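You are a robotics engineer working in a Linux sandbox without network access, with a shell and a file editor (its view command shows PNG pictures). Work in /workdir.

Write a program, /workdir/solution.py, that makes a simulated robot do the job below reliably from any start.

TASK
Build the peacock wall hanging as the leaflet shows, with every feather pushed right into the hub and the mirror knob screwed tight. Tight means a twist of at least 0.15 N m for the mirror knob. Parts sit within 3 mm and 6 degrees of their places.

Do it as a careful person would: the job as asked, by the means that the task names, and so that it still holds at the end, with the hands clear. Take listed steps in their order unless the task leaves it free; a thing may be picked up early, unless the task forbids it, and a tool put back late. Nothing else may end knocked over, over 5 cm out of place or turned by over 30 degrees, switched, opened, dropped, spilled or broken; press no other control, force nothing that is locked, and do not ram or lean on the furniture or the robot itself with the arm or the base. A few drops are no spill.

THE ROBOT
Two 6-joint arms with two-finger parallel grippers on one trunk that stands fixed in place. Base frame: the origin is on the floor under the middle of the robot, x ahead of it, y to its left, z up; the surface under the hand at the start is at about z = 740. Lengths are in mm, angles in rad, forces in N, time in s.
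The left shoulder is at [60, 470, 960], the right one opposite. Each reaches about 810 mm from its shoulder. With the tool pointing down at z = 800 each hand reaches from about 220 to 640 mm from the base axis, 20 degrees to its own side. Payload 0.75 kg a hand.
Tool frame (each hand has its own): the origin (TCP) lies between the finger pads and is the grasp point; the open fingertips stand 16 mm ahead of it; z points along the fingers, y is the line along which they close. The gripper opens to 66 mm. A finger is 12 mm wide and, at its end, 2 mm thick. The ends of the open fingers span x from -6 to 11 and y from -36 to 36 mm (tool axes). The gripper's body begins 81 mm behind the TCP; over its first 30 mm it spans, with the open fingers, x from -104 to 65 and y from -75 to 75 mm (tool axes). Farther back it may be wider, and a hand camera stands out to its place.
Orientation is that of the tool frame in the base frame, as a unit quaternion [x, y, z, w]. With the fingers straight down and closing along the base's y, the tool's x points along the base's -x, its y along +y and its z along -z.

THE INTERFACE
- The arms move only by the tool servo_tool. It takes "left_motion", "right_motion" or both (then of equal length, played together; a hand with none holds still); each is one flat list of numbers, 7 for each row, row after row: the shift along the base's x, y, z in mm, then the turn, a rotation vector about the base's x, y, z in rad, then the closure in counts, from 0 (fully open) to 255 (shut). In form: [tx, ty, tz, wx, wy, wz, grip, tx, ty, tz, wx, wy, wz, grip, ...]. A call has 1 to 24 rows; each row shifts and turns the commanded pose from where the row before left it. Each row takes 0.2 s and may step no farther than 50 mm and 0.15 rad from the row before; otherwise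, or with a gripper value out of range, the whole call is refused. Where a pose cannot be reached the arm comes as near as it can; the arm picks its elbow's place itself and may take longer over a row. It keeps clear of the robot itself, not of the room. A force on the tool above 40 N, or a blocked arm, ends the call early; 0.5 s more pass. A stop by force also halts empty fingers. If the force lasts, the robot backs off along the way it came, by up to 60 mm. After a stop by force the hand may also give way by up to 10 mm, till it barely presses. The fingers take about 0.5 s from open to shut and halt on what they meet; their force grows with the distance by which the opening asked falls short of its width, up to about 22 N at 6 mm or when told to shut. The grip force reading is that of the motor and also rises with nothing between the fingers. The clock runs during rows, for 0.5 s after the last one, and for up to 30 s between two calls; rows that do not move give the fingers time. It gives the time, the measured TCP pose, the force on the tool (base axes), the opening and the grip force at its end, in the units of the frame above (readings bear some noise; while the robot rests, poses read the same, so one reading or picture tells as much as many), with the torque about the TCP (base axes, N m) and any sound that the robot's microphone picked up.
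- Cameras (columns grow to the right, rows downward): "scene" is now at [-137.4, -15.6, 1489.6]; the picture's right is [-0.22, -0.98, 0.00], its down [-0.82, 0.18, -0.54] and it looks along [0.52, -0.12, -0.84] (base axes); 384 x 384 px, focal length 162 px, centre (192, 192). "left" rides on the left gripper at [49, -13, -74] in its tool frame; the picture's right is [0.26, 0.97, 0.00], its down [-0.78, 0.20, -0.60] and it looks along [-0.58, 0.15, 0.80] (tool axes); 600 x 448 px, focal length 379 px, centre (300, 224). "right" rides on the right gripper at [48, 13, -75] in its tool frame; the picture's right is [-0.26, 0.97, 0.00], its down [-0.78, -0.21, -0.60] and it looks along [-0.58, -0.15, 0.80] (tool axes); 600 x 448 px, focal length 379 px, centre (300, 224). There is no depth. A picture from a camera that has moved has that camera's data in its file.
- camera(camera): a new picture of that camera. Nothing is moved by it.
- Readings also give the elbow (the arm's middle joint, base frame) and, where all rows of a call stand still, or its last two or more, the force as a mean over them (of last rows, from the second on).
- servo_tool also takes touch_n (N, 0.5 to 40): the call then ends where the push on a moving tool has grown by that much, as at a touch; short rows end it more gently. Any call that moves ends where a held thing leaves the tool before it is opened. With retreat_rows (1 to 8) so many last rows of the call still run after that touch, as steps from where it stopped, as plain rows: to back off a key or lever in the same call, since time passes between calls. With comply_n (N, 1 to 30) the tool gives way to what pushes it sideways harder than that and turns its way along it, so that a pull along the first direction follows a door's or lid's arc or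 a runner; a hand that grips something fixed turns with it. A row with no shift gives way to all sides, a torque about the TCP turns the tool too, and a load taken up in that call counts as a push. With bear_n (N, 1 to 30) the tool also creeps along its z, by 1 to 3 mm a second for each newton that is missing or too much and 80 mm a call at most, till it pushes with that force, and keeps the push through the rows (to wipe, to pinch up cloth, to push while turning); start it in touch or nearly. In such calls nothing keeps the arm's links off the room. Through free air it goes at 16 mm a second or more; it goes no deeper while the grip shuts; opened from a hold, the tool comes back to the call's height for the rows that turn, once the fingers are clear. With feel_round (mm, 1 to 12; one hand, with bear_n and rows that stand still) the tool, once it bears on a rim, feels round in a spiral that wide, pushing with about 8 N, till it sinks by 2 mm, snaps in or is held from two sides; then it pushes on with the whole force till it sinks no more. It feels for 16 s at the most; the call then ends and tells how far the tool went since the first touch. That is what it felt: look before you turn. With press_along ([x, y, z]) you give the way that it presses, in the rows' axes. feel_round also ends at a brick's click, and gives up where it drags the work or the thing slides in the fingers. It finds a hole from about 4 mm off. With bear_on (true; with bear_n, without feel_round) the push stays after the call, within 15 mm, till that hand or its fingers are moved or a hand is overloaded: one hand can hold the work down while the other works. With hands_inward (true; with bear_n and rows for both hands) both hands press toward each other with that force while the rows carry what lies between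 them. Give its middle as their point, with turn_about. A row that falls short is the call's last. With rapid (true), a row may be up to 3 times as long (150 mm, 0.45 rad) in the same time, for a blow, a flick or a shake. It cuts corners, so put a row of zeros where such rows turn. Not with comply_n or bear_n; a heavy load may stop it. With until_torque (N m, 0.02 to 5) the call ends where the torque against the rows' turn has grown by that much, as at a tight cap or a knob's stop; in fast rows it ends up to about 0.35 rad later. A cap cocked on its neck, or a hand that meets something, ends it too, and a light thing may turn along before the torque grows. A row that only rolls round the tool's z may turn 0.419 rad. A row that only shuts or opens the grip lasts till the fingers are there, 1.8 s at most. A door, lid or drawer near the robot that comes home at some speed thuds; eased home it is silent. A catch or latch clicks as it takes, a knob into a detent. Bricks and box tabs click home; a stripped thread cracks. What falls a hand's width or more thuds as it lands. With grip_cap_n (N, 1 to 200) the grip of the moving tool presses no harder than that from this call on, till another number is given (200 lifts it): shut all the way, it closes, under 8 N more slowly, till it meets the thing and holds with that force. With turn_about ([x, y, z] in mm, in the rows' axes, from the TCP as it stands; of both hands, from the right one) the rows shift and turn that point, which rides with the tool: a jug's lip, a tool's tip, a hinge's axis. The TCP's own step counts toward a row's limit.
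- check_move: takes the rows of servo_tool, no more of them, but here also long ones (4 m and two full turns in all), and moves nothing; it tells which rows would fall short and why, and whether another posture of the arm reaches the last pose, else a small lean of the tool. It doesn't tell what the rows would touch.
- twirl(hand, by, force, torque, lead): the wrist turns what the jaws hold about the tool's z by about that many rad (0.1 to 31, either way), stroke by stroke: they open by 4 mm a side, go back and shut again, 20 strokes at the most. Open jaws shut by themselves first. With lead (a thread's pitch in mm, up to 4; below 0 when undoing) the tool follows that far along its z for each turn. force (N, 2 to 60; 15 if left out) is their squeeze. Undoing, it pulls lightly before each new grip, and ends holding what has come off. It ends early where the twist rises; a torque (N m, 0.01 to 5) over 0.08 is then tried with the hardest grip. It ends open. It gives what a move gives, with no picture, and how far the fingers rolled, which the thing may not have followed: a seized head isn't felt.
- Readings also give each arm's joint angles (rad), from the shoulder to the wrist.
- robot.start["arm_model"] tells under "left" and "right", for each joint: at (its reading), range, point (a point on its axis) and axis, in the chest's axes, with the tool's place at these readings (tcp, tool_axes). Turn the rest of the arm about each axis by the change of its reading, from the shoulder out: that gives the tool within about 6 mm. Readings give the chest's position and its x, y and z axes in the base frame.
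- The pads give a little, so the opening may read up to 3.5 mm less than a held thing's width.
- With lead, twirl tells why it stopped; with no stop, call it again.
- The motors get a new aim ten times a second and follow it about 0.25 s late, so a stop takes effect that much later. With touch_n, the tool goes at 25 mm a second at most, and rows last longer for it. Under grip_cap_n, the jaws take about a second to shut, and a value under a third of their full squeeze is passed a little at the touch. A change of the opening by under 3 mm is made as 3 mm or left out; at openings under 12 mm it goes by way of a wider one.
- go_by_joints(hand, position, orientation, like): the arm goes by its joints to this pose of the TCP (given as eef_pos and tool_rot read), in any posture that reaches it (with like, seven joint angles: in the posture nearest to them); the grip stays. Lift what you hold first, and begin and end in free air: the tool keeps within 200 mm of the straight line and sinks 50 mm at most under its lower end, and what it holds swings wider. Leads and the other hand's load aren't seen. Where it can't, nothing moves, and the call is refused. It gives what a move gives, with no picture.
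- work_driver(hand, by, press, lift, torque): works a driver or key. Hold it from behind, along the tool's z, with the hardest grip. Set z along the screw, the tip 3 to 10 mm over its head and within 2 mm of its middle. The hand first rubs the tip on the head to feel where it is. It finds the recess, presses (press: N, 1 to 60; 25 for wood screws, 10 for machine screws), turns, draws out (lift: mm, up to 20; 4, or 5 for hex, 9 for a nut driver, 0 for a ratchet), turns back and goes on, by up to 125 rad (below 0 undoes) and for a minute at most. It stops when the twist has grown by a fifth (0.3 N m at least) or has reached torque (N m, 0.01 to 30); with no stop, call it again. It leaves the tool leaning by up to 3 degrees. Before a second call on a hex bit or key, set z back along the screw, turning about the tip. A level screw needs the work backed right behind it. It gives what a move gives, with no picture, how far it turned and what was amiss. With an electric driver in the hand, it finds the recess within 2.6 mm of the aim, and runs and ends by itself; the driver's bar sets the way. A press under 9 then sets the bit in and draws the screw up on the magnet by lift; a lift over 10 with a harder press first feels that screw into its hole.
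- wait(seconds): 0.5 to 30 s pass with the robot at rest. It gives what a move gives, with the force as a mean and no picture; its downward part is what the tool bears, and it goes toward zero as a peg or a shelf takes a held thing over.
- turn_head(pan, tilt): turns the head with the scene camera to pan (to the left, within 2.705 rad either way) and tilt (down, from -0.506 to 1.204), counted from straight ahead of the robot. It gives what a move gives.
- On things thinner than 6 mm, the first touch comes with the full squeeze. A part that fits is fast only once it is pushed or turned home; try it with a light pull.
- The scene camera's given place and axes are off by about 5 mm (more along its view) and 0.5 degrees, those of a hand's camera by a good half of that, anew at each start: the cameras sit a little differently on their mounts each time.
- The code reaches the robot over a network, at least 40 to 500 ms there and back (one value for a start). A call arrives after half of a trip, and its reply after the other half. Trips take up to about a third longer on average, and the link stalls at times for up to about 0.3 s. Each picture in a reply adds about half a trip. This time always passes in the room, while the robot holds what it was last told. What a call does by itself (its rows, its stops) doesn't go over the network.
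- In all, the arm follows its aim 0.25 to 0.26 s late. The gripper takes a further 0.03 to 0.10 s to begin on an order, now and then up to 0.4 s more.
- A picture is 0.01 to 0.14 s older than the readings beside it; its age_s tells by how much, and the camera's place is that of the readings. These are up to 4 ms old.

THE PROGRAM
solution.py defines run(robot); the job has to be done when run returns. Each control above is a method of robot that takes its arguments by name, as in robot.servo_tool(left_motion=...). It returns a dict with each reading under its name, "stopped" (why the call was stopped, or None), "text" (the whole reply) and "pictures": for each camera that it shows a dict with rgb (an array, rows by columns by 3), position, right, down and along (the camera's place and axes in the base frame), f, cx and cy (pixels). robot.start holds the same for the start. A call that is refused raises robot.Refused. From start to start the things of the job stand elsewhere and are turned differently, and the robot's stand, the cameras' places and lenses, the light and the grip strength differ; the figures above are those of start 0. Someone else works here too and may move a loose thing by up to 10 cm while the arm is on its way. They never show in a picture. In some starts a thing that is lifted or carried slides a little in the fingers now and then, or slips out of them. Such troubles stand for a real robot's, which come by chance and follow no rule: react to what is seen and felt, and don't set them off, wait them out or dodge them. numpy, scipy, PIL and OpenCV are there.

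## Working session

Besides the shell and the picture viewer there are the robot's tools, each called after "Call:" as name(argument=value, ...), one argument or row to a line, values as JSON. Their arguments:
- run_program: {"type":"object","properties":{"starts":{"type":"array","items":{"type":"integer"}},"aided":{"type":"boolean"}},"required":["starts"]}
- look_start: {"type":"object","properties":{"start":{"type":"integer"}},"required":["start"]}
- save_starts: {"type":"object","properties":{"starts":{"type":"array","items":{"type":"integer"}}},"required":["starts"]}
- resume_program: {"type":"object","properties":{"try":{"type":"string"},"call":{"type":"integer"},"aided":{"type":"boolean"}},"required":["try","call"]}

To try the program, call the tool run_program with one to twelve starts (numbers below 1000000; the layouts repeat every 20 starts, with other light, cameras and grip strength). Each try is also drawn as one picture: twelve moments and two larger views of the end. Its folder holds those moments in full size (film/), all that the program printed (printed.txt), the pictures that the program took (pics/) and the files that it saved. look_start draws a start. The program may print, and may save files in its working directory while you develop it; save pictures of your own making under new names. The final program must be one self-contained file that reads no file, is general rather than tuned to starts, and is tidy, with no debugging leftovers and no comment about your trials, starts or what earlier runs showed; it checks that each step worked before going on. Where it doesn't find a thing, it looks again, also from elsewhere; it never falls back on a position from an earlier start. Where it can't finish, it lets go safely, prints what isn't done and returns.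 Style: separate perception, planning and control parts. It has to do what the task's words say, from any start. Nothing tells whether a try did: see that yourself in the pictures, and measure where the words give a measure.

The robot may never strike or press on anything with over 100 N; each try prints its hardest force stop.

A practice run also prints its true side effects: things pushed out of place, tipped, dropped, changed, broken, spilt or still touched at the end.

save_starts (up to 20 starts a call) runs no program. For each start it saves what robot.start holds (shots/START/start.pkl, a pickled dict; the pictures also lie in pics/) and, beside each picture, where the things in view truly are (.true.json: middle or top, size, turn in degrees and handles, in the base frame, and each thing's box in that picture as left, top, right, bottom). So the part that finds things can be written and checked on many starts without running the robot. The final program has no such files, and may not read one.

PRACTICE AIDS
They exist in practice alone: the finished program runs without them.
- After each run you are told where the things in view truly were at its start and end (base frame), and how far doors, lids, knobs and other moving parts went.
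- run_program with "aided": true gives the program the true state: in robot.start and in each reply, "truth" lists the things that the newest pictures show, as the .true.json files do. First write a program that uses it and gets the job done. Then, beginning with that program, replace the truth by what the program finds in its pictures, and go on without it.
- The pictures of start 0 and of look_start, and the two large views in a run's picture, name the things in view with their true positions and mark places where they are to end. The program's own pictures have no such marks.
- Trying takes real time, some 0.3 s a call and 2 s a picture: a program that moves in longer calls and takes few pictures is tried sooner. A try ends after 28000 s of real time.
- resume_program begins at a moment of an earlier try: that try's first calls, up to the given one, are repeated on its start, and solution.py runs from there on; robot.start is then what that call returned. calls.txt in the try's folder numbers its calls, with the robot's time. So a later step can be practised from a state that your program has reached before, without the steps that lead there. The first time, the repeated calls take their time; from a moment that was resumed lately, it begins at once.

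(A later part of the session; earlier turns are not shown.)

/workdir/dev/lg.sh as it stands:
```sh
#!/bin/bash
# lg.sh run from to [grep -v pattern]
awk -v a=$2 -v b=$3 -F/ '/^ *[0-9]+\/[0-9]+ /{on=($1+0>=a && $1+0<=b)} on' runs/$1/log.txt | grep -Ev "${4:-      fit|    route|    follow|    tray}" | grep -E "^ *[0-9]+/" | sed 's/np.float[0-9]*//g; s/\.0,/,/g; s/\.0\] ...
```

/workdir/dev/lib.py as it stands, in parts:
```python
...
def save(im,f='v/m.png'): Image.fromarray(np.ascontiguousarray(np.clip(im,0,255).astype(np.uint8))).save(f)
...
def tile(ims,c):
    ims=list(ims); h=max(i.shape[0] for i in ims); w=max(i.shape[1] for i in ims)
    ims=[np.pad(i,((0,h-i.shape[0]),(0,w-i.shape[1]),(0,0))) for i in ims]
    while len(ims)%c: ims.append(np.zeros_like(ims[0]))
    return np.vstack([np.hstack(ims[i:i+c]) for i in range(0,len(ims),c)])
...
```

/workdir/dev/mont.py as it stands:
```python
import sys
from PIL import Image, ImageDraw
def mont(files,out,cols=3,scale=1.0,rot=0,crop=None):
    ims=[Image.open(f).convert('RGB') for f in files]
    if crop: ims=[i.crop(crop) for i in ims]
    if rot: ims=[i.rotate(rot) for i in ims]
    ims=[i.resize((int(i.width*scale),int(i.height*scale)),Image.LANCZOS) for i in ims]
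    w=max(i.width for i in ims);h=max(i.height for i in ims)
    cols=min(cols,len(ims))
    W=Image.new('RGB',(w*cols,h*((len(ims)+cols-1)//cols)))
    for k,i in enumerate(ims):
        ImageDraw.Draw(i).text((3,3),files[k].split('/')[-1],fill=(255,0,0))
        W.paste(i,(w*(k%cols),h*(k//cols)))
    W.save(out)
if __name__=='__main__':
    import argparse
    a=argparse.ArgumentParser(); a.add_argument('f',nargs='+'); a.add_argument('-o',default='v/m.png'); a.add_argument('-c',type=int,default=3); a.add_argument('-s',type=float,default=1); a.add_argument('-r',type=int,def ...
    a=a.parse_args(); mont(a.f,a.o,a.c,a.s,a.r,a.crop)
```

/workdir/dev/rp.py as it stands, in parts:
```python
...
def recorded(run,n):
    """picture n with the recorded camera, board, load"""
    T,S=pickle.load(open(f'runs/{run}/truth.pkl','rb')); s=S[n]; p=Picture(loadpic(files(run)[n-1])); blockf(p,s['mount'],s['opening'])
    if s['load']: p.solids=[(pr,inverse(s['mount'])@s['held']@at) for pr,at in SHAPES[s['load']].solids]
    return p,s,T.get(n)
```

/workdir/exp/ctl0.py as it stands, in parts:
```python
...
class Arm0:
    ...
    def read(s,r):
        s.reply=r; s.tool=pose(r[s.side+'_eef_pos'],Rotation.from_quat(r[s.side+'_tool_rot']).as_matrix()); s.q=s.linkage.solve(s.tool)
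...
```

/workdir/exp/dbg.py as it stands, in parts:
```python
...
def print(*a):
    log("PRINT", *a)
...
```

```bash
cd /workdir && dev/lg.sh 041_start65 430 520 'fit |tray ' 170 | head -80; cat dev/rp.py; cat dev/pic.py; cat dev/lib.py | head -80
```

```text
 431/138 follow board 342 450
 431/138 check shortF 101 105 126
 431/138 review 0 shortF [-0.3 -0.5 -0.0 | 0.0 0.0 2.3] error 1.1
 431/138 check shortF 85 95 126
 431/138 review 1 shortF [0.4 -0.3 -0.0 | 0.0 0.0 1.4] error 1.0
 431/138 check shortF 82 92 126
 431/138 review 2 shortF [-0.2 -0.3 -0.0 | 0.0 0.0 -0.2] error 0.6
 431/138 check shortF 79 96 126
 431/138 review 3 shortF [-0.3 -0.2 -0.0 | -0.0 0.0 -0] error 0.3
 431/138 check longF 124 145 180
 431/138 review 4 longF [-0.2 -0.1 -0.0 | 0.0 0.0 0.6] error 0.5
 431/138 check longF 139 160 180
 431/138 review 5 longF [0.5 -0.1 -0.0 | 0.0 0.0 0.3] error 1.0
 431/138 check longF 57 70 180
 431/138 review 6 longF [-0.3 -0.5 -0.0 | -0.0 0.0 -0.3] error 0.8
 431/138 check longF 30 44 180
 431/138 check longF 72 80 180
 431/138 review 8 longF [-0.3 0.1 -0.0 | 0.0 0.0 -0.7] error 0.6
 431/138 check body 135 176 203
 431/138 review 11 body [-0.1 0.0 0.2 | 0.2 0.1 0.1] error 0.3
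 431/138 route 0 inf 24
 433/139 follow board 388 580
 433/139 check longF 126 147 180
 433/139 review 7 longF [-0.5 0.2 -0.0 | 0.0 -0.0 -1.1] error 0.8
 433/139 MOVE right knob [407.6 -322.1 743.5 | 0.0 0.0 10.7] w27 lean(0 -0) cost 0.0 seat 12 
 433/139 route 0 inf 24
 434/139 route 0 inf 24
 437/140 observe [('knob', [409, -322, 758], 11)]
 439/141 follow knob 59 79
 441/141 down [-0.5 0.2 0.3 | -0.0 -0.1 0] 45
 442/141 grip 25.2 27
 444/142 in hand 52 61 [0.5 -0.3 -1.7 | 0.1 -1.8 -0] 25.2
 444/142 route 828.0 500 24
 444/142 carry [777, 777, 777, 777, 777, 777, 777, 777, 777, 777, 777, 777, 777, 784, 784, 784, 784, 789, 796, 803, 811, 818, 820, 822, 824, 827, 827, 827, 827, 827, 827,
 447/143 in hand 52 61 [0.1 0.0 0.1 | -0.1 1.1 -0] 25.2
 447/143 follow board 177 256
 447/143 sight [-1.3 -1.0 22.0 | -0.2 -1.0 0.5] board moved [0.2 0.3 -0.0 | 0.0 0.0 -0.1]
 449/144 in hand 54 61 [0.1 0.0 -0.3 | 0.1 -0.4 0] 25.2
 449/144 follow board 183 269
 449/144 sight [-0.4 -1.1 13.3 | -0.1 0.7 0.1] board moved [-0.2 0.2 0.0 | 0.0 0.0 0]
 450/144 STOP stopped in row 5 (right hand): the force on the tool passed its limit at 40 N (the readings are from after the stop); the commanded pose is now the measured
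 450/144 PRINT Setback: stopped in row 5 (right hand): the force on the tool passed its limit at 40 N (the readings are from after the stop); the commanded pose is now th
 456/145 follow board 368 507
 456/145 check knob 10 78 84
 456/145 route 0 inf 24
 458/145 route 0 inf 24
 460/146 follow board 377 556
 460/146 check knob 11 84 84
 460/146 route 0 inf 24
 462/147 follow board 405 606
 462/147 check knob 13 82 84
 462/147 route 0 inf 24
 464/148 follow board 370 569
 464/148 check knob 22 84 84
 464/148 route 0 inf 24
 466/149 route 0 inf 24
 468/150 route 0 inf 24
 471/151 EXAMINED knob area -13 tilt 82 [430.3 -52.0 752.3 | 87.5 36.7 -92.1] 27.0 739.0
 471/151 route 0 inf 24
 472/151 route 0 inf 24
 474/152 observe []
 474/152 traces knob 374 [[422. 92. 750.]]
 474/152 route 0 inf 24
 475/152 route 0 inf 24
 477/153 route 0 inf 24
 479/154 route 0 inf 24
 482/155 EXAMINED knob area 13 tilt 145 [440.6 45.3 758.2 | -92.1 -114.8 -19.4] 15.0 739.0
 482/155 route 0 inf 24
 483/155 route 0 inf 24
 485/156 observe []
 485/156 traces knob 154 [[468. 17. 750.]]
 485/156 route 0 inf 24
 486/156 route 0 inf 24
 488/157 route 0 inf 24
 490/158 route 0 inf 24
 492/159 EXAMINED knob area 12 tilt 59 [360.3 95.8 787.3 | 57.2 24.8 66.5] 23.0 776.0
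 492/159 route 0 inf 24
 494/160 observe []
 494/160 traces knob 262 [[362. 97. 750.]]
 494/160 route 0 inf 24
exec(open('dev/lib.py').read())
import io, zlib, base64, re
sys.path.insert(0,'dev')
from pic import files
def st(v): return '[%.1f %.1f %.1f | %.1f %.1f %.1f]' % (*v[:3], *(v[3:] / DEG))
def gd(g): return 'w%.0f lean(%.0f %.0f)' % (g.width, *np.degrees(np.arcsin(g.frame[:2, 2])))
_CALLS=[0,0]
_d=open('exp/dbg.py').read(); exec(_d[_d.index('def _names'):_d.index('_SHOTS = {}')])
def states(run): return sorted(int(re.findall(r'\d+',f)[-1]) for f in glob.glob(f'runs/{run}/state_*.bin'))
def job_at(run,call): return _load(open(f'runs/{run}/state_{max(s for s in states(run) if s<=call)}.bin').read(),None)
def shot(run,n,job,opening=66):
    f=files(run)[n-1]; side='left' if 'left' in f else 'right'; arm=[a for a in job.hands if a.side==side][0]
    S=start_of(int(run.split('start')[1])%20); p=Picture(loadpic(f)); p.arm=arm
    given=inverse(arm.linkage.forward(joints_of(S[side+'_joint angles'])))@Picture(S['pictures'][side]).read_pose
    p.joints=arm.linkage.solve(p.read_pose@inverse(given)); blockf(p,job.vision.mounts[arm],opening); return p
def recorded(run,n):
    """picture n with the recorded camera, board, load"""
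    T,S=pickle.load(open(f'runs/{run}/truth.pkl','rb')); s=S[n]; p=Picture(loadpic(files(run)[n-1])); blockf(p,s['mount'],s['opening'])
    if s['load']: p.solids=[(pr,inverse(s['mount'])@s['held']@at) for pr,at in SHAPES[s['load']].solids]
    return p,s,T.get(n)
import sys,glob,re
sys.path.insert(0,'dev')
from mont import mont
def files(run):
    f=[x for x in glob.glob(f'runs/{run}/pics/*.png') if not x.split('/')[-1].startswith('000_')]
    return sorted(f,key=lambda x:int(re.match(r'\d+',x.split('/')[-1])[0]))
if __name__=='__main__':
    f=files(sys.argv[1]); n=[int(a) for a in sys.argv[2].split(',')]
    mont([f[i-1] for i in n],'v/m.png',int(sys.argv[3]) if len(sys.argv)>3 else 3,float(sys.argv[4]) if len(sys.argv)>4 else .75)
import pickle,sys,json,glob,time
from PIL import Image
for _f in sorted(glob.glob('src/*.py')): exec(compile(open(_f).read(),_f,'exec'))
np.set_printoptions(precision=2, suppress=True, linewidth=190)
def loadpic(f):
    f=f.replace('.png','').replace('.json','')
    d=json.load(open(f+'.json')); d['rgb']=np.array(Image.open(f+'.png').convert('RGB')); return d
def save(im,f='v/m.png'): Image.fromarray(np.ascontiguousarray(np.clip(im,0,255).astype(np.uint8))).save(f)
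def start_of(s): return pickle.load(open(f'shots/{s}/start.pkl','rb'))
def draw(pic,items,s=1,mask=True):
    im=pic.rgb.copy()
    if mask:
        e=cv2.morphologyEx(pic.blocked,cv2.MORPH_GRADIENT,np.ones((2,2)))>0; im[e]=(0,255,255)
    im=cv2.resize(im,None,fx=s,fy=s,interpolation=cv2.INTER_CUBIC).clip(0,255).astype(np.uint8)
    for shape,frame in items:
        e=visible_edges(pic,shape,frame)
        for uv in pic.project(apply(frame,e['point'])): cv2.circle(im,tuple((uv*s*16-8).astype(int)),int(10+4*s),(255,0,255),-1,cv2.LINE_AA,4)
    return im
def tile(ims,c):
    ims=list(ims); h=max(i.shape[0] for i in ims); w=max(i.shape[1] for i in ims)
    ims=[np.pad(i,((0,h-i.shape[0]),(0,w-i.shape[1]),(0,0))) for i in ims]
    while len(ims)%c: ims.append(np.zeros_like(ims[0]))
    return np.vstack([np.hstack(ims[i:i+c]) for i in range(0,len(ims),c)])
def truth_pose(t,name=None):
    n={'peacock board':'board','peacock body':'body','mirror knob':'knob'}.get(t['name'],t['name'])
    if n=='peacock wing': n=name or 'right wing'
    if n not in SHAPES: return None,None
    sh=SHAPES[n]; R=rot_z(t['yaw']*DEG); c=np.array(t['centre'],float)-R@np.r_[sh.middle[:2],0]; c[2]=t['foot_top_z'][0]+(10 if n=='board' else 0)
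    return n,pose(c,R)
def mounts(S,h):
    pic=Picture(S['pictures'][h]); m=S['arm_model'][h]
    T=pose(S[h+'_eef_pos'],nearest_rotation(np.array(m['tool_axes']).T)); M=inverse(T)@pic.read_pose
    f=Fit(pic,fingertip_shape(66),lambda x:inverse(stepped(M,x)),np.diag([3,3,3,.004,.004,.004])**2*9,reaches=(36,28,20,12,8,5,3,2.5))
    return M,inverse(f.frame)
def blockf(pic,Mt,w):
    for sd in(1,-1): pic.block(apply(inverse(Mt),finger_corners(w,sd)))
_FOUND=[]; _CALLS=[0,0]
def log(*a): pass
def desc(T): return '[%.1f %.1f %.1f | %.1f %.1f %.1f]'%(*T[:3,3],*(rotvec(T)/DEG))
```

```bash
cd /workdir && cat src/50_control.py
```

```text
# ======================================================================================
# Control
# ======================================================================================

class Setback(Exception):
    """A step has not worked out; the job then looks again and plans anew."""


class Arm:
    """One arm. Its soft joints sag and stick, so every aim leads the wanted angles by that much."""
    STIFFNESS = np.array([80.0, 100.0, 120.0, 30.0, 30.0, 17.0]) * 1000

    def __init__(self, robot, side):
        self.robot, self.side, self.linkage = robot, side, Linkage(robot.start, side)
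        self.offsets = np.zeros(6)
        self.asked = 66
        self.note(robot.start)
        self.way, self.trim = np.zeros(6), np.zeros(6)
        self.drift()

    def note(self, reply):
        self.reply = reply
        self.opening = reply[self.side + "_gripper_width"]
        read = pose(reply[self.side + "_eef_pos"], Rotation.from_quat(reply[self.side + "_tool_rot"]).as_matrix())
        self.joints, solved = joints_of(reply[self.side + "_joint angles"]), self.linkage.solve(read)
        if solved is not None and np.abs(solved - self.joints).max() < 0.02:
            self.joints = (self.joints + solved) / 2

    def call(self, control, **arguments):
        try:
            self.note(control(**arguments))
        except self.robot.Refused as refusal:
            self.drift()
            raise Setback(f"a move was refused: {refusal}") from refusal

    def drift(self):
        """After a move that ended early, the robot aims at about where the arm stands."""
        self.aim, self.command, self.adrift = self.joints, self.linkage.forward(self.joints), True

    @property
    def tool(self):
        """Where the tool truly is."""
        return self.linkage.forward(self.joints + self.offsets)

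    @property
    def twist(self):
        """The torque in N m with which the tool is turned clockwise, as seen from above."""
        return self.reply[self.side + "_wrist_torque"][2]

    def reaches(self, tool, margin=0.006):
        joints = self.linkage.solve(tool)
        return joints is not None and self.linkage.slack(joints - self.offsets) > margin

    def joints_for(self, tool):
        if not self.reaches(tool, 0.0):
            raise Setback("a pose is out of reach")
        return self.linkage.solve(tool) - self.offsets

    def lead(self, joints, way):
        """How far an aim has to lie beyond the joints for them to go on moving that way."""
        reach = norm((self.linkage.chain(joints)[1][3] - self.linkage.shoulder)[:2]) / 100
        sag = np.array([0, 2.8 - 4.9 * reach, -4.4 - 1.15 * reach, 0, 0, 0])
        play = np.array([4.0, 1.4 + 2.5 * reach, 7.5, 2.7, 2.0, 4.0])
        return (sag + way * play) / 1000

    def strain(self, joints, force):
        """How far an aim has to lie beyond the joints for the tool to bear with a force."""
        return 0 if force is None else self.linkage.jacobian(joints + self.offsets)[:3].T @ force / self.STIFFNESS

    def anchor(self):
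        """Makes sure of where the robot is aiming, after something else than rows has moved it."""
        aim = self.joints + self.lead(self.joints, 0)
        tool = self.linkage.forward(aim)
        self.call(self.robot.go_by_joints, hand=self.side, position=tool[:3, 3].tolist(),
                  orientation=Rotation.from_matrix(tool[:3, :3]).as_quat().tolist(), like=np.insert(aim, 2, 0).tolist())
        self.aim, self.command, self.way, self.adrift = aim, tool, np.zeros(6), False

    def rows_to(self, aim):
        """The rows from the present aim to a new one, in the steps that the robot resolves."""
        for count in range(1, 200):
            tools = [self.linkage.forward(joints) for joints in np.linspace(self.aim, aim, count + 1)]
            steps = [step_between(a, b) for a, b in zip(tools, tools[1:])]
            if all(norm(step[:3]) < 48 and norm(step[3:]) < 0.145 for step in steps) and (
                    np.abs(aim - self.aim).max() < 0.3 * count):
                break
        self.aim, rows = aim, []
        for tool in tools[1:]:
            step = step_between(self.command, tool)
            step = np.r_[step[:3].round(1), step[3:].round(4)]
            self.command = stepped(self.command, step)
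            rows.append([*step, round(255 * (1 - self.asked / 66))])
        return rows

    def send(self, aims):
        rows = [row for aim in aims for row in self.rows_to(aim)]
        for first in range(0, len(rows), 24):
            self.call(self.robot.servo_tool, **{self.side + "_motion": np.ravel(rows[first:first + 24]).tolist()})
            if self.reply["stopped"] or "out of reach" in self.reply["text"]:
                log("STOP", self.reply["text"].split("\n")[-1])  # DBG
                self.drift()
                raise Setback(self.reply["stopped"] or "the arm fell short")

    def follow(self, path, force=None, learn=False):
        """Runs through joint angles; with a force, the tool bears that way while it does."""
        aims, last = [], self.joints
        for joints in path:
            self.way = np.where(np.abs(joints - last) > 0.0004, np.sign(joints - last), self.way)
            aims.append(joints + self.lead(joints, self.way) + self.trim + self.strain(joints, force))
            last = joints
        self.send(aims + aims[-1:])
        if learn:
            self.trim += 0.25 * np.clip(path[-1] - self.joints, -0.006, 0.006)

    def glide(self, *tools, speed=10.0, **options):
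        """Straight moves of the tool from pose to pose, by speed mm a row."""
        path = []
        for start, end in zip((self.tool, *tools), tools):
            step = step_between(start, end)
            count = int(np.ceil(max(norm(step[:3]), 200 * norm(step[3:]), 0.1) / speed))
            path += [self.joints_for(stepped(start, step * (i + 1) / count)) for i in range(count)]
        if np.abs(np.diff([self.joints, *path], axis=0)).max() > 0.5:
            raise Setback("the wrist would have to swing round")
        self.follow(path, **options)

    def roll(self, by):
        """Turns the tool about its own axis, while all other joints keep still."""
        self.send([self.aim + np.r_[np.zeros(5), self.linkage.sense * by]] * 2)

    def rest(self):
        """Takes all strain off the joints."""
        self.way = np.zeros(6)
        self.send([self.joints + self.lead(self.joints, 0) + self.trim])

    def set_opening(self, opening):
        """The fingers go to this opening during the next move."""
        self.asked = np.clip(opening, 0, 66)

    def grip(self, opening):
        self.set_opening(opening)
        self.send([self.aim] * 4)


class Hand:
    """What one arm does with things. load is the part that it holds, at the pose held in the tool frame."""
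    TIP_DIP = 0.045
    SQUEEZE = 6.5
    HOLDING_FORCE = 6.0
    NUDGING_FORCE = 1.5
    DRAG_LAG = 7.0
    KNOB_TWIST = 0.3
    LEAST_TWIST = 0.18
    KNOB_OPENING = 43

    def __init__(self, arm, bench, planner):
        self.arm, self.bench, self.planner, self.vision = arm, bench, planner, bench.vision
        self.load = self.held = self.grasp = None
        self.engaged = self.parked = False

    def within_reach(self, tool):
        nearer = self.planner.drawn_in(self.arm, tool)
        if nearer is None:
            raise Setback("a pose is out of reach")
        return nearer

    def rise(self, height=TRAVEL_Z):
        """Straight up, and inward where the arm is too short for that."""
        arm, tool = self.arm, self.arm.tool
        if tool[2, 3] < height - 5:
            stops = [self.planner.drawn_in(arm, raised(tool, by)) for by in np.linspace(0, height - tool[2, 3], 4)[1:]]
            if stops[0] is not None:
                arm.glide(*[stop for stop in stops if stop is not None], speed=12)
        if arm.adrift:
            arm.anchor()

    def run_along(self, path):
        if path is None:
            raise Setback("there is no way to a pose")
        if path:
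            before = [self.arm.joints, *path][-2]
            run_in = (path[-1] - before) * min(0.5, 0.06 / np.abs(path[-1] - before).max())
            self.parked = False
            self.arm.follow([*path[:-1], path[-1] - run_in, path[-1]])

    def travel(self, tool):
        self.rise()
        self.run_along(self.planner.route(self.arm, tool, hand_points(66)))

    def lift(self):
        """A feather whose stem is in the hub or under the body is drawn out first."""
        place = self.whereabouts()
        if "feather" in self.load.shape.name and place[2, 3] < 6 and place[:2, 0] @ place[:2, 3] > 0:
            if by := way_out(self.bench.board.shape, place, 5):
                self.arm.glide(self.tool_for(place @ flat(by, 0)), speed=3)
        self.rise(self.arm.tool[2, 3] + 26)
        if not self.load.tumbled:
            self.sight_load()

    def carry(self, tool):
        """Brings the part in the fingers over a pose of the tool."""
        points = np.r_[hand_points(round(self.grasp.width)), apply(self.held, self.load.shape.corners)]
        goal = self.within_reach(raised(tool, max(20, TRAVEL_Z - tool[2, 3])))
        self.run_along(self.planner.carrying_route(self.arm, goal, points))

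    def park(self):
        if not self.parked:
            self.travel(self.planner.parking(self.arm))
            self.parked = True

    def look_from(self, tool):
        self.arm.set_opening(66)
        self.travel(tool)
        return self.vision.shoot(self.arm)

    def hover(self, tool):
        """Goes to where the camera has a good look before the tool comes down to a pose."""
        self.travel(self.within_reach(raised(tool, max(LOOK_HEIGHT, TRAVEL_Z - tool[2, 3]))))

    def take(self, move):
        """Comes down from above a thing and shuts the fingers on it."""
        arm, thing, before = self.arm, move.thing, move.tool
        arm.glide(self.within_reach(shifted(raised(before, 40), before[:3, 0] * (8, 8, 0))), learn=True)
        if not thing.tumbled:
            thing.stirred(1.5, 0.02)
            if not self.vision.follow(self.vision.shoot(arm), thing) or norm((move.tool - before)[:3, 3]) > 7:
                raise Setback(f"the {thing.shape.name} is not where it was")
        arm.set_opening(move.opening)
        way = thing.place[:3, :3] @ move.grasp.way
        arm.glide(shifted(move.tool, way * (16 + 10 * thing.tumbled)), speed=6, learn=True)
        arm.glide(move.tool, speed=3)
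        log("  down", st(step_between(move.tool, arm.tool)), move.opening)  # DBG
        if arm.tool[2, 3] > move.tool[2, 3] + 3:
            thing.stirred()
            raise Setback(f"the fingers did not get round the {thing.shape.name}")
        self.grasp = move.grasp
        self.held = inverse(move.grasp.squared) if thing.tumbled else inverse(arm.tool) @ thing.place
        arm.grip(move.grasp.width - self.SQUEEZE)
        thing.stirred()
        log("  grip", arm.opening, move.grasp.width)  # DBG
        if not self.pinches() or arm.opening > move.grasp.width + 1.2 + 4 * thing.tumbled:
            raise Setback(f"the fingers missed the {thing.shape.name}")
        if thing is not self.bench.board:
            self.load = thing
            self.bench.forget(thing)

    def let_go(self, by=10):
        arm = self.arm
        arm.rest()
        arm.grip(arm.opening + by)
        part = self.unload()
        if part and part.tumbled:
            arm.glide(self.within_reach(arm.tool @ pose(-25 * UP)), speed=4)
        self.rise(max(TRAVEL_Z, arm.tool[2, 3] + 40))

    def unload(self):
        """Notes where the part has left the fingers, and returns it."""
        part, self.load, self.engaged = self.load, None, False
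        if part:
            self.bench.last_seen[part.shape] = apply(self.arm.tool @ self.held, part.shape.centre)
        return part

    def pinches(self):
        return self.arm.opening > self.arm.asked + 1.5

    def holds(self):
        return self.load is not None and self.pinches()

    def sight_load(self):
        """Takes a picture and measures how the part sits in the fingers."""
        if not self.holds():
            raise Setback(f"the {self.load.shape.name} has slipped out")
        picture, shape = self.vision.shoot(self.arm), self.load.shape
        self.bench.hide_behind_board(picture)
        fit = self.vision.in_hand(picture, shape, self.held)
        log("    in hand", fit.matched, fit.expected, st(step_between(self.held, self.vision.mounts[self.arm] @ fit.frame)), self.arm.opening)  # DBG
        if fit.convinces(0.35):
            self.held = self.vision.mounts[self.arm] @ fit.frame
        elif self.grasp.final:
            raise Setback(f"the {shape.name} does not show in the fingers")
        picture.solids = self.load.solids(inverse(self.vision.mounts[self.arm]) @ self.held)
        return picture

    def sight(self, touched=False):
        """Measures the part and the board, and returns the part's pose in the board's frame."""
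        board = self.bench.board
        board.stirred(*((3.0, 0.04) if touched else (0.7, 0.006)))
        before = board.place  # DBG
        picture = self.sight_load()
        if not self.vision.follow(picture, board, roam=120) and self.bench.in_view(picture, board) > 60:
            if not self.engaged:
                self.rise(TRAVEL_Z + 60)
            if not self.vision.follow(self.sight_load(), board, roam=140):
                raise Setback("the board does not show")
        place = self.whereabouts()
        log("  sight", desc(inverse(self.aimed.place) @ place), "board moved", st(step_between(before, board.place)), *sounds(self.arm))  # DBG
        return place

    def whereabouts(self):
        """The pose of the part in the fingers, in the board's frame."""
        return inverse(self.bench.board.place) @ self.arm.tool @ self.held

    def tool_for(self, place):
        """The tool's pose that puts the part at a place in the board's frame; it leans if the wrist needs that."""
        tool = self.bench.board.place @ place @ inverse(self.held)
        axis = np.cross(UP, heading(self.arm.linkage.polar(tool[:3, 3])[0]))
        leaning = (turning_about(apply(tool, FINGERTIP), rot(axis * lean * side)) @ tool
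                   for lean, side in product((0, 0.02, 0.04, 0.07, 0.11, 0.16), (-1, 1)))
        return next(filter(self.arm.reaches, leaning), tool)

    def enter(self, seat, gate):
        """Brings the part past the slot's mouth or a pin's top."""
        arm, distance = self.arm, seat.gates[gate]
        if seat.slides:
            ready = seat.before(stand_off(self.bench.board.shape, seat), 8, self.TIP_DIP)
            way = [seat.before(distance + 5, -1, self.TIP_DIP), seat.before(distance - 9, -1, self.TIP_DIP)]
        else:
            ready, way = seat.before(distance + 5.5), [seat.before(distance - 5)]
        bias = np.zeros(3)
        for attempt in range(8 if seat.slides else 5):
            if attempt and seat.slides:
                arm.glide(self.tool_for(way[0]), speed=4)
            arm.glide(self.tool_for(ready), speed=5, learn=not attempt and not gate)
            self.engaged = gate > 0
            self.sight(touched=attempt > 0)
            self.engaged = True
            arm.glide(*(self.tool_for(shifted(place, -bias)) for place in way), speed=2)
            place = self.sight(touched=True)
            aside = seat.aside(place, gate) * (gate == 0)
            if not seat.has_taken(place, gate) and (not seat.slides or seat.miss(place)[0] < distance - 0.7):
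                self.feel_way_in(seat, gate, way[-1], aside)
                place = self.sight(touched=True)
            if seat.has_taken(place, gate):
                return
            bias = np.clip(bias + 0.6 * aside, -4, 4)
            log("RETRY enter", seat.shape.name)  # DBG
        self.engaged = gate > 0
        raise Setback(f"the {seat.shape.name} does not go in")

    def feel_way_in(self, seat, gate, place, aside):
        """Aims at a place past the gate in ever wider circles until the part is in; on one pin already, it swings."""
        for angles in np.arange(16 if seat.slides else 44).reshape(-1, 4) * np.pi / 4:
            places = []
            for angle, radius in zip(angles, (1 + angles / 9) / (1 + gate)):
                turn = turning_about(np.r_[STUD, 0], rot_z(gate * radius * np.sin(angle / 2) / 40))
                places.append(shifted(place @ turn, (heading(angle) - 0.6 * aside / max(norm(aside), 1)) * radius))
            self.arm.glide(*map(self.tool_for, places), speed=6)
            log("    feel %.1f" % radius, desc(inverse(seat.place) @ self.whereabouts()))  # DBG
            if seat.has_taken(self.whereabouts(), gate):
                return

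    def press_home(self, seat):
        arm = self.arm
        inward = -(self.bench.board.place @ seat.place)[:3, :3] @ seat.entry
        if seat.slides:
            arm.glide(self.tool_for(seat.before(4, 0, 0.01)), speed=2)
        for force in (2, 3, 4.5, 6) if seat.slides else (2, 5):
            arm.glide(self.tool_for(seat.before(-1)), speed=1.5, force=inward * force)
            if seat.miss(self.sight(touched=True))[0] < (0.7 if seat.slides else 2.5):
                return
            log("RETRY press", seat.shape.name)  # DBG

    def mount(self, seat):
        """Sets the part in the fingers into its seat and lets go of it."""
        self.aimed = seat  # DBG
        place = self.whereabouts()
        self.engaged = seat.has_taken(place)
        if self.engaged:
            place = self.sight(touched=True)
        else:
            self.lift()
            lined_up = seat.before(stand_off(self.bench.board.shape, seat))
            for _ in range(3):
                self.carry(self.tool_for(lined_up))
                place = self.sight()
                if norm((place - lined_up)[:2, 3]) < 15:
                    break
            if self.planner.seat_effort(self.arm, inverse(self.held), seat, self.bench.board.place, 0.01) == np.inf:
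                raise Setback("the seat is out of reach with this grasp")
        for gate in range(len(seat.gates)):
            if not seat.has_taken(place, gate):
                self.enter(seat, gate)
        if seat is not KNOB_SEAT:
            self.press_home(seat)
        self.let_go()

    def bear_on(self, tool, force):
        """Comes down on something with shut fingers."""
        arm = self.arm
        arm.set_opening(0)
        self.travel(self.within_reach(raised(tool, 70)))
        arm.glide(raised(tool, 10), learn=True)
        arm.glide(raised(tool, -2), speed=2, force=-UP * force)
        log("  holding", desc(tool), st(step_between(tool, arm.tool)), arm.reply[arm.side + "_ft_force"])  # DBG

    def nudge(self, move):
        """Pushes a part along its ground."""
        self.planner.misses.append(apply(move.tool, FINGERTIP))
        self.bear_on(move.tool, self.NUDGING_FORCE)
        move.thing.put(move.place, (10, 10, 1.5, 0.3))
        self.arm.glide(raised(move.tool, -2), speed=3, force=-UP * self.NUDGING_FORCE)
        self.rise()

    def screw(self):
        """Turns the knob down, stroke by stroke, until it resists enough; tells whether it did.

        A free knob is gripped on the wrist's axis so as not to shake the board, a snug one in the pads' middle.
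        """
        twists, peaks, snug = [], [], False
        self.arm.set_opening(self.KNOB_OPENING)
        self.travel(self.planner.over_knob(self.arm, self.bench.board.place, 20))
        for _ in range(16):
            down = self.grip_knob(FINGERTIP[0] * snug) < 2.8
            peak, resisted = self.stroke(0.15 if down else 0.6, twists)
            self.arm.rest()
            self.arm.grip(self.KNOB_OPENING)
            snug = down and (resisted or peak > 0.12)
            peaks.append(peak * down)
            if peaks[-1] > self.KNOB_TWIST or sum(peak > self.LEAST_TWIST for peak in peaks) > 2:
                return True
            back = self.planner.over_knob(self.arm, self.bench.board.place, 20)
            self.arm.follow([self.arm.joints_for(tool) for tool in (raised(self.arm.tool, 6), back)])
        return False

    def grip_knob(self, off_axis):
        """Comes down on the knob on the stud and grips it hard; returns its height over home."""
        arm, board = self.arm, self.bench.board
        picture = self.vision.shoot(arm)
        board.stirred()
        before = board.place  # DBG
        if not self.vision.follow(picture, board, roam=100):
            raise Setback("the board does not show")
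        place = self.bench.check(picture, KNOB_SEAT)
        log("  knob", place is not None and desc(inverse(KNOB_SEAT.place) @ place), "board moved", st(step_between(before, board.place)))  # DBG
        height, tool = 0.0 if place is None else KNOB_SEAT.miss(place)[0], self.planner.over_knob(arm, board.place, 20)
        if norm((tool - arm.tool)[:2, 3]) > 10:
            raise Setback("the board has moved")
        arm.glide(raised(tool, max(height, 2.5) - 20) @ flat(-off_axis, 0), speed=2)
        log("  knob at", apply(inverse(arm.tool) @ board.place, np.r_[STUD, 40]).round(1))  # DBG
        arm.grip(2 * (KNOB_RADIUS - self.SQUEEZE))
        log("  knob at", apply(inverse(arm.tool) @ board.place, np.r_[STUD, 40]).round(1))  # DBG
        if not self.pinches():
            raise Setback("the knob is not on the stud")
        return height

    def stroke(self, step, twists):
        """Turns the knob; returns the most by which the twist rose over a free knob's, and whether it resisted."""
        arm, peak, start, opening = self.arm, 0.0, self.arm.tool, self.arm.opening
        arm.rest()
        for _ in range(round(2 * STROKE / step)):
            arm.roll(step)
            twists.append(arm.twist)
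            rise = arm.twist - np.median(twists)
            peak = max(peak, rise)
            log("    roll %.2f twist %.2f" % ((_ + 1) * step, twists[-1]), arm.reply[arm.side + "_ft_force"], arm.opening, st(step_between(start, arm.tool)), *sounds(arm))  # DBG
            slipping = peak > 0.15 and rise < peak - 0.1 or arm.opening < opening - 2
            if peak > self.KNOB_TWIST or slipping or norm((arm.tool - start)[:2, 3]) > 10:
                return peak, True
        return peak, False

    def put_down(self, place):
        arm, part = self.arm, self.load
        self.lift()
        tool = place @ self.grasp.release
        self.carry(tool)
        if not part.tumbled:
            self.sight_load()
            levelled = place @ inverse(self.held)
            if not part.shape.round and self.planner.effort(arm, levelled, 0.02) < np.inf:
                tool = levelled
            tool = raised(tool, place[2, 3] + 0.5 - apply(tool @ self.held, part.shape.rim)[:, 2].min())
        arm.glide(raised(tool, 14), learn=True)
        arm.glide(tool, speed=3)
        lying = arm.tool @ self.held
        log("  release", desc(lying), st(step_between(tool, arm.tool)))  # DBG
        self.let_go(66 if part.tumbled and abs(self.held[1, 2]) < 0.5 else 10)
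        if not part.tumbled:
            self.bench.loose.append(part.put(flat(*lying[:2, 3], place[2, 3], yaw_of(lying)), (4, 4, 1.5, 0.1)))

    def drag(self, place):
        """Draws the board along the table; the arm gives under the pull, so it aims a little farther."""
        board = self.bench.board
        shift = (place - board.place)[:3, 3] * (1, 1, 0)
        start = self.arm.tool
        try:
            self.arm.glide(self.within_reach(shifted(start, shift + unit(shift) * self.DRAG_LAG)), speed=4)
        finally:
            board.put(shifted(board.place, (self.arm.tool - start)[:3, 3] * (1, 1, 0)), (10, 10, 0.5, 0.2))
        self.let_go(14)

    def set_aside(self):
        """Puts the part in the fingers down on the nearest free place."""
        self.grasp = copy(self.grasp)
        self.grasp.final = False
        for place in self.planner.free_places(self.load, self.arm.tool[:3, 3]):
            if self.planner.room_to_let_go(self.arm, self.load, self.grasp, place):
                return self.put_down(place)

    def recover(self):
        """After a setback, leaves the hand empty and clear of everything."""
        for attempt in range(4):
            try:
                if self.holds() and not self.engaged and attempt < 2:
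                    self.set_aside()
                if self.pinches():
                    self.let_go()
                self.unload()
                return self.rise()
            except Exception as setback:
                if not isinstance(setback, Setback): log("PRINT CRASH", _trace())  # DBG
                print("Setback:", setback)
```

```bash
cd /workdir && cat > /tmp/k.py <<'E'
exec(open('dev/rp.py').read())
run='041_start65'
ims=[]
for n in (144,145,146,148):
    p,s,T=recorded(run,n)
    print(n, s.keys())
    for t in T or []:
        if t['name'] in('mirror knob','peacock board','peacock body'): print('  ',t['name'],t['centre'],t['yaw'],t.get('foot_top_z'),t.get('size'),t.get('tilt'))
    ims.append(p.rgb)
save(tile(ims,2))
E
python3 /tmp/k.py; grep -n "def _record\|_SHOTS" -n exp/dbg.py
```

```text
144 dict_keys(['call', 'side', 'joints', 'opening', 'camera', 'mount', 'offsets', 'board', 'filled', 'load', 'held', 'loose', 'trays', 'leaflet'])
   peacock board [342.0, 68.0, 766.0] 11.0 [740.0, 793.0] [296.0, 206.0, 53.0] 0
   peacock body [349.0, 38.0, 780.0] 11.0 [775.0, 785.0] [42.0, 113.0, 10.0] 0
   mirror knob [352.0, 11.0, 804.0] -94.0 [797.0, 811.0] [27.0, 27.0, 14.0] 1
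145 dict_keys(['call', 'side', 'joints', 'opening', 'camera', 'mount', 'offsets', 'board', 'filled', 'load', 'held', 'loose', 'trays', 'leaflet'])
   peacock board [342.0, 66.0, 766.0] 10.0 [740.0, 793.0] [296.0, 206.0, 53.0] 0
   peacock body [349.0, 36.0, 780.0] 11.0 [775.0, 785.0] [42.0, 113.0, 10.0] 0
   mirror knob [354.0, 13.0, 798.0] -90.0 [786.0, 811.0] [27.0, 27.0, 14.0] 17
146 dict_keys(['call', 'side', 'joints', 'opening', 'camera', 'mount', 'offsets', 'board', 'filled', 'load', 'held', 'loose', 'trays', 'leaflet'])
   peacock board [342.0, 66.0, 766.0] 10.0 [740.0, 793.0] [296.0, 206.0, 53.0] 0
   peacock body [349.0, 36.0, 780.0] 11.0 [775.0, 785.0] [42.0, 113.0, 10.0] 0
   mirror knob [354.0, 13.0, 798.0] -90.0 [786.0, 811.0] [27.0, 27.0, 14.0] 17
148 dict_keys(['call', 'side', 'joints', 'opening', 'camera', 'mount', 'offsets', 'board', 'filled', 'load', 'held', 'loose', 'trays', 'leaflet'])
   peacock board [342.0, 66.0, 766.0] 10.0 [740.0, 793.0] [296.0, 206.0, 53.0] 0
   peacock body [349.0, 36.0, 780.0] 11.0 [775.0, 785.0] [42.0, 113.0, 10.0] 0
   mirror knob [354.0, 13.0, 798.0] -90.0 [786.0, 811.0] [27.0, 27.0, 14.0] 17
53:_SHOTS = {}
57:    _SHOTS[_CALLS[1]] = dict(call=_CALLS[0], side=arm.side, joints=p.joints, opening=arm.opening, camera=self.camera(p), mount=self.mounts[arm], offsets=arm.offsets,
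85:    pickle.dump((_TRUTH, _SHOTS), open("truth.pkl", "wb")); pickle.dump(_FOUND, open("found.pkl", "wb"))
```

View /workdir/v/m.png

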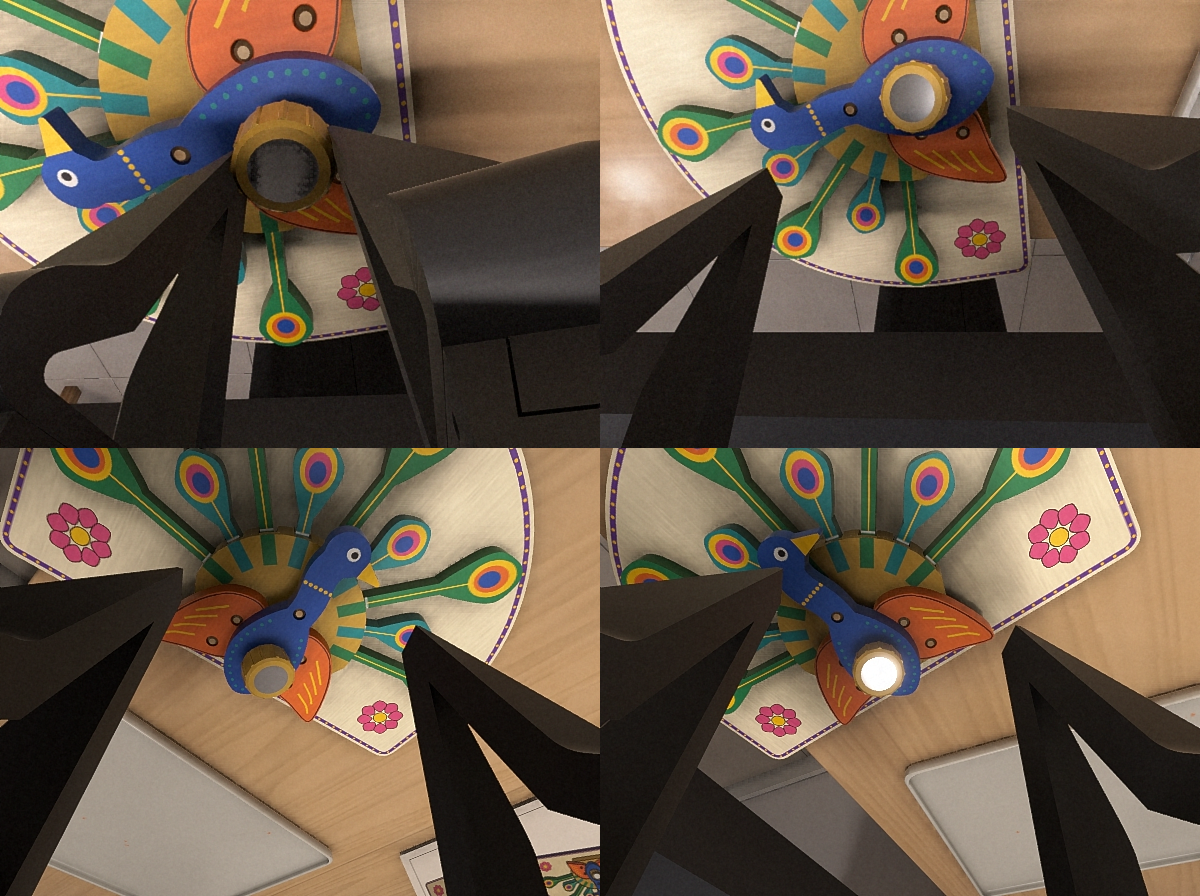

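```bash
cd /workdir && sed -n '448,458p' runs/041_start65/calls.txt | cut -c1-700; grep -n "class Seat" -A75 src/20_models.py; sed -n 1,120p exp/dbg.py
```

```text
448 761.0 s servo_tool
449 761.1 s camera
450 762.9 s servo_tool
451 763.6 s servo_tool
452 765.0 s servo_tool
453 766.9 s servo_tool
454 767.7 s go_by_joints
455 769.3 s servo_tool
456 769.3 s camera
457 775.2 s servo_tool
458 775.9 s servo_tool
348:class Seat:
349-    """Where a part belongs, in the board's frame. A part without pins slides in along its -x.
350-
351-    gates are the distances from home at which the part meets the slot's mouth or a pin's top.
352-    """
353-
354-    def __init__(self, name, place, pins=(), pin_tops=()):
355-        self.shape, self.place, self.pins, self.slides = SHAPES[name], place, pins, not pins
356-        self.entry = np.array([1.0, 0, 0]) if self.slides else UP
357-        self.gates = [HUB_RADIUS - SLOT_END] if self.slides else [top - place[2, 3] for top in pin_tops]
358-
359-    def before(self, distance, height=0.0, dip=0.0):
360-        """The place that lies this far back on the way in, lifted and with the tip dipped."""
361-        return self.place @ pose(self.entry * distance + UP * height, rot_y(-dip))
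362-
363-    def miss(self, place):
364-        """How far a part is from home: back along the way in, beside it, and turned."""
365-        change = inverse(self.place) @ place
366-        point = np.zeros(3) if self.slides else self.shape.middle
367-        shift = apply(change, point) - point
368-        back = shift @ self.entry
369-        return back, norm(shift - back * self.entry), 0.0 if self.shape.round else norm(rotvec(change))
370-
371-    def error(self, place):
372-        """How far a part is from its place in mm, a turn of 2 degrees counting as 1 mm."""
373-        back, _, turn = self.miss(place)
374-        middle = apply(place, self.shape.middle) - apply(self.place, self.shape.middle)
375-        way = self.place[:3, :3] @ self.entry
376-        return max(np.hypot(max(back + 0.5 * self.slides, 0), norm(middle - (middle @ way) * way)), turn / DEG / 2)
377-
378-    def aside(self, place, gate):
379-        """The level miss, in the board's axes, of the stem's tip or of the holes."""
380-        point = np.r_[self.pins[gate], 0] if self.pins else np.zeros(3)
381-        shift = (apply(place, point) - apply(self.place, point)) * (1, 1, 0)
382-        way = self.place[:3, :3] @ self.entry
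383-        return shift - (shift @ way) * way
384-
385-    def has_taken(self, place, gate=0):
386-        """Whether a part is past a gate."""
387-        back, beside, turn = self.miss(place)
388-        return -4 < back < self.gates[gate] - (1 if self.shape.round else 2) and beside < 4 and turn < 0.25
389-
390-
391-def feather_seats(name, slots):
392-    return [Seat(name, flat(0, 0, 0, slot_angle(slot)) @ flat(SLOT_END, 0)) for slot in slots]
393-
394-
395-LEAFLET_STEPS = {
396-    "the short feathers": feather_seats("short feather", (1, 3, 5, 7)),
397-    "the long feathers": feather_seats("long feather", (0, 2, 4, 6, 8)),
398-    "the wings": [Seat(name, flat(0, 0, HUB_HEIGHT), [WING_PEGS.mean(0) * (side, 1)], [PEG_TOP])
399-                  for name, side in (("right wing", 1), ("left wing", -1))],
400-    "the body": [Seat("body", flat(0, 0, HUB_HEIGHT + PART_THICKNESS), [STUD, DOWEL], [STUD_TOP, DOWEL_TOP])],
401-    "the mirror knob": [Seat("knob", flat(*STUD, HUB_HEIGHT + 2 * PART_THICKNESS), [(0, 0)], [STUD_TOP])]}
402-SEATS = [seat for seats in LEAFLET_STEPS.values() for seat in seats]
403-KNOB_SEAT = SEATS[-1]
404-
405-
406-@cache
407-def board_with(seats):
408-    shape = SHAPES["board"]
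409-    for seat in seats:
410-        shape = shape.joined(seat.shape, seat.place, firmly=not seat.slides)
411-    return shape
412-
413-


import pickle, io, zlib, base64, time as _time
np.set_printoptions(precision=1, suppress=True, linewidth=190)
_LOG = []
_CALLS = [0, 0]
def log(*a):
    _LOG.append("%4d/%03d " % tuple(_CALLS) + " ".join(str(x) for x in a))
_print = print
def print(*a):
    log("PRINT", *a)
def desc(T): return '[%.1f %.1f %.1f | %.1f %.1f %.1f]' % (*T[:3, 3], *(rotvec(T) / DEG))
def st(v): return '[%.1f %.1f %.1f | %.1f %.1f %.1f]' % (*v[:3], *(v[3:] / DEG))
def gd(g): return 'w%.0f lean(%.0f %.0f)' % (g.width, *np.degrees(np.arcsin(g.frame[:2, 2])))
def sounds(a): return [l for l in a.reply['text'].split('\n') if any(w in l for w in ('sound', 'click', 'thud', 'heard', 'microphone', 'crack'))]
class _Spy:
    def __init__(self, robot): self.r = robot; self.start = robot.start; self.Refused = robot.Refused; self.truth = None
    def __getattr__(self, name):
        def call(**k):
            if _CALLS[0] > globals().get("MAX_CALLS", 1800): raise KeyboardInterrupt
            reply = getattr(self.r, name)(**k); _CALLS[0] += 1
            if name == "camera": _CALLS[1] += 1
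            if reply.get("truth") and name == "camera": _TRUTH[_CALLS[1]] = reply["truth"]
            return reply
        return call
_TRUTH = {}
_FOUND = []
def _trace():
    import traceback; return "\n".join(l for l in traceback.format_exc().split("\n") if "^^" not in l)[-330:]
def _names(robot):
    d = {"robot": robot}
    d.update({"c:" + k: v for k, v in globals().items() if isinstance(v, type) and v.__module__ == Job.__module__})
    d.update({"s:" + k: v for k, v in SHAPES.items()})
    d.update({"t:%d" % i: v for i, v in enumerate(SEATS)})
    d.update({"g:%s:%d" % (k, i): g for k, v in GRASPS.items() for i, g in enumerate(v)})
    return d
def _dump(job):
    ids = {id(v): k for k, v in _names(job.robot).items()}
    class P(pickle.Pickler):
        def persistent_id(self, o):
            if isinstance(o, Shape) and id(o) not in ids: return "s:board"
            if isinstance(o, np.ndarray) and o.ndim == 3: return "none"
            return ids.get(id(o))
    f = io.BytesIO(); P(f).dump((job, _CALLS)); open("state_%d.bin" % _CALLS[0], "wb").write(base64.b64encode(zlib.compress(f.getvalue())))
def _load(text, robot):
    names = _names(robot)
    class U(pickle.Unpickler):
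        def persistent_load(self, k): return names.get(k)
    job, calls = U(io.BytesIO(zlib.decompress(base64.b64decode(text)))).load()
    _CALLS[0] = calls[0]
    job.bench.mark(None, False)
    return job
_SHOTS = {}
_shoot = Vision.shoot
def _sh(self, arm):
    p = _shoot(self, arm); job = _JOB[0]; b = job.bench; h = job.hands[arm]
    _SHOTS[_CALLS[1]] = dict(call=_CALLS[0], side=arm.side, joints=p.joints, opening=arm.opening, camera=self.camera(p), mount=self.mounts[arm], offsets=arm.offsets,
        board=b.board and b.board.place, filled=[SEATS.index(s) for s in b.filled], load=h.load and h.load.shape.name, held=h.held, loose=[(t.shape.name, t.place) for t in b.loose], trays=[t.place for t in b.trays], leaflet=b.leaflet and b.leaflet.place)
    return p
Vision.shoot = _sh
_JOB = [None]
_init = Job.__init__
def _in(self, robot): _JOB[0] = self; _init(self, robot)
Job.__init__ = _in
_advance = Job.advance
def _adv(self, seats):
    _dump(self); _advance(self, seats)
Job.advance = _adv
_run = run
def run(robot):
    robot.start.setdefault('arm_model', AM)
    t0, c0 = _time.time(), _time.process_time()
    try:
        if "STATE" in globals():
            job = _JOB[0] = _load(STATE, _Spy(robot))
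            try: globals().get("resumed", Job.build)(job)
            except Setback as e: print("Giving up:", e)
            if "resumed" not in globals(): job.withdraw(); job.report()
        else:
            _run(_Spy(robot))
    except KeyboardInterrupt: log("PRINT too many calls")
    except Exception:
        import traceback; log("PRINT CRASH", "\n".join(l for l in traceback.format_exc().split("\n") if "^^" not in l)[-330:])
    open("log.txt", "w").write("\n".join(_LOG) + "\n")
    pickle.dump((_TRUTH, _SHOTS), open("truth.pkl", "wb")); pickle.dump(_FOUND, open("found.pkl", "wb"))
    from collections import Counter
    _print("\n".join(l.replace("PRINT ", "").replace("Setback: ", "")[:75] if "CRASH" not in l else l for l in _LOG if "PRINT" in l)[-700:])
    _print(dict(Counter(l.split("RETRY ")[1] for l in _LOG if "RETRY" in l)), "moves", sum("MOVE" in l for l in _LOG), _CALLS, "real %.0f cpu %.0f" % (_time.time() - t0, _time.process_time() - c0))
```

```bash
cd /workdir && grep -l "STOP" runs/04[01]_start*/log.txt runs/03[5-9]_start*/log.txt | while read f; do grep -H "STOP" $f | cut -c1-150; done; grep -n "def knob" -B2 -A25 src/20_models.py
```

```text
runs/040_start50/log.txt: 207/067 STOP stopped in row 10 (left hand): the held thing left the tool; the commanded pose is now the measured one
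runs/040_start50/log.txt: 853/208 STOP stopped in row 3 (left hand): the held thing left the tool; the commanded pose is now the measured one
runs/040_start50/log.txt: 880/212 STOP stopped in row 3 (left hand): the held thing left the tool; the commanded pose is now the measured one
runs/040_start50/log.txt: 910/217 STOP stopped in row 3 (left hand): the held thing left the tool; the commanded pose is now the measured one
runs/040_start50/log.txt: 935/222 STOP stopped in row 3 (left hand): the held thing left the tool; the commanded pose is now the measured one
runs/040_start50/log.txt: 958/225 STOP stopped in row 3 (left hand): the held thing left the tool; the commanded pose is now the measured one
runs/040_start53/log.txt: 635/193 STOP stopped in row 10 (right hand): the held thing left the tool; the commanded pose is now the measured one
runs/041_start50/log.txt: 123/042 STOP stopped in row 11 (right hand): the held thing left the tool; the commanded pose is now the measured one
runs/041_start50/log.txt: 415/131 STOP stopped in row 4 (left hand): the held thing left the tool; the commanded pose is now the measured one
runs/041_start50/log.txt: 433/137 STOP stopped in row 15 (left hand): the held thing left the tool; the commanded pose is now the measured one
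runs/041_start50/log.txt: 500/157 STOP stopped in row 4 (right hand): the held thing left the tool; the commanded pose is now the measured one
runs/041_start65/log.txt: 450/144 STOP stopped in row 5 (right hand): the force on the tool passed its limit at 40 N (the readings are from after the 
runs/041_start67/log.txt: 187/061 STOP stopped in row 13 (left hand): the held thing left the tool; the commanded pose is now the measured one
runs/041_start79/log.txt: 333/104 STOP stopped in row 17 (left hand): the held thing left the tool; the commanded pose is now the measured one
runs/036_start26/log.txt: 322/098 STOP stopped in row 4 (left hand): the held thing left the tool; the commanded pose is now the measured one
runs/036_start29/log.txt: 363/119 STOP stopped in row 1 (right hand): the held thing left the tool; the commanded pose is now the measured one
runs/036_start29/log.txt: 807/198 STOP stopped in row 8 (left hand): the held thing left the tool; the commanded pose is now the measured one
runs/036_start29/log.txt: 908/228 STOP stopped in row 4 (left hand): the held thing left the tool; the commanded pose is now the measured one
runs/036_start38/log.txt: 217/069 STOP stopped in row 4 (left hand): the held thing left the tool; the commanded pose is now the measured one
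238-
239-
240:def knob_shape():
241-    shape = Shape("knob", "gold", "gold")
242-    shape.round, shape.holes = True, [(0, 0)]
243-    shape.add_solid(ellipse((0, 0), KNOB_RADIUS), 0, KNOB_HEIGHT)
244-    shape.add_oval((0, 0), 13.2, 13.2, KNOB_HEIGHT, "gold", "grey", count=36, wall=KNOB_HEIGHT)
245-    shape.add_oval((0, 0), 8.85, 8.85, KNOB_HEIGHT, "mirror", "gold", count=48)
246-    return shape
247-
248-
249-def board_shape():
250-    """Its origin is the hub's centre on the board's face, and y runs up the middle of the fan."""
251-    shape = Shape("board", ground="wood")
252-    shape.look_alikes = [flat(0, 0, 0, slot_angle(slot) - slot_angle(0)) for slot in (-2, -1, 1, 2)]
253-    edge = np.r_[ellipse((0, 0), 148, end=180, count=61), [(-148, -50), (-140, -58), (140, -58), (148, -50)]]
254-    shape.add_solid(edge, -BOARD_THICKNESS, 0)
255-    shape.add_patch(edge, 0, "cream")
256-    border = np.r_[[(144.15, -48)], ellipse((0, 0), 144.2, end=180, count=91), [(-144.15, -48)]]
257-    for line in (border, [(-135, -54.33), (135, -54.33)]):
258-        shape.add_path(line, 0, "cream", "purple", step=5, width=2.5)
259-    for side in (1, -1):
260-        shape.add_patch(ellipse((111.8 * side, -25.9), 16), 0, "pink")
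261-        shape.add_oval((111.8 * side, -25.9), 4.85, 4.85, 0, "yellow", "cream", count=10)
262-    hub = np.r_[ellipse((0, 0), HUB_RADIUS, end=180, count=46), [(-35.8, -39.8), (35.8, -39.8)]]
263-    shape.add_solid(hub, 0, HUB_HEIGHT)
264-    shape.add_patch(hub, HUB_HEIGHT, "gold")
265-    shape.add_path(hub[:46], HUB_HEIGHT, "gold", "cream", step=3.5, wall=np.nan)
```

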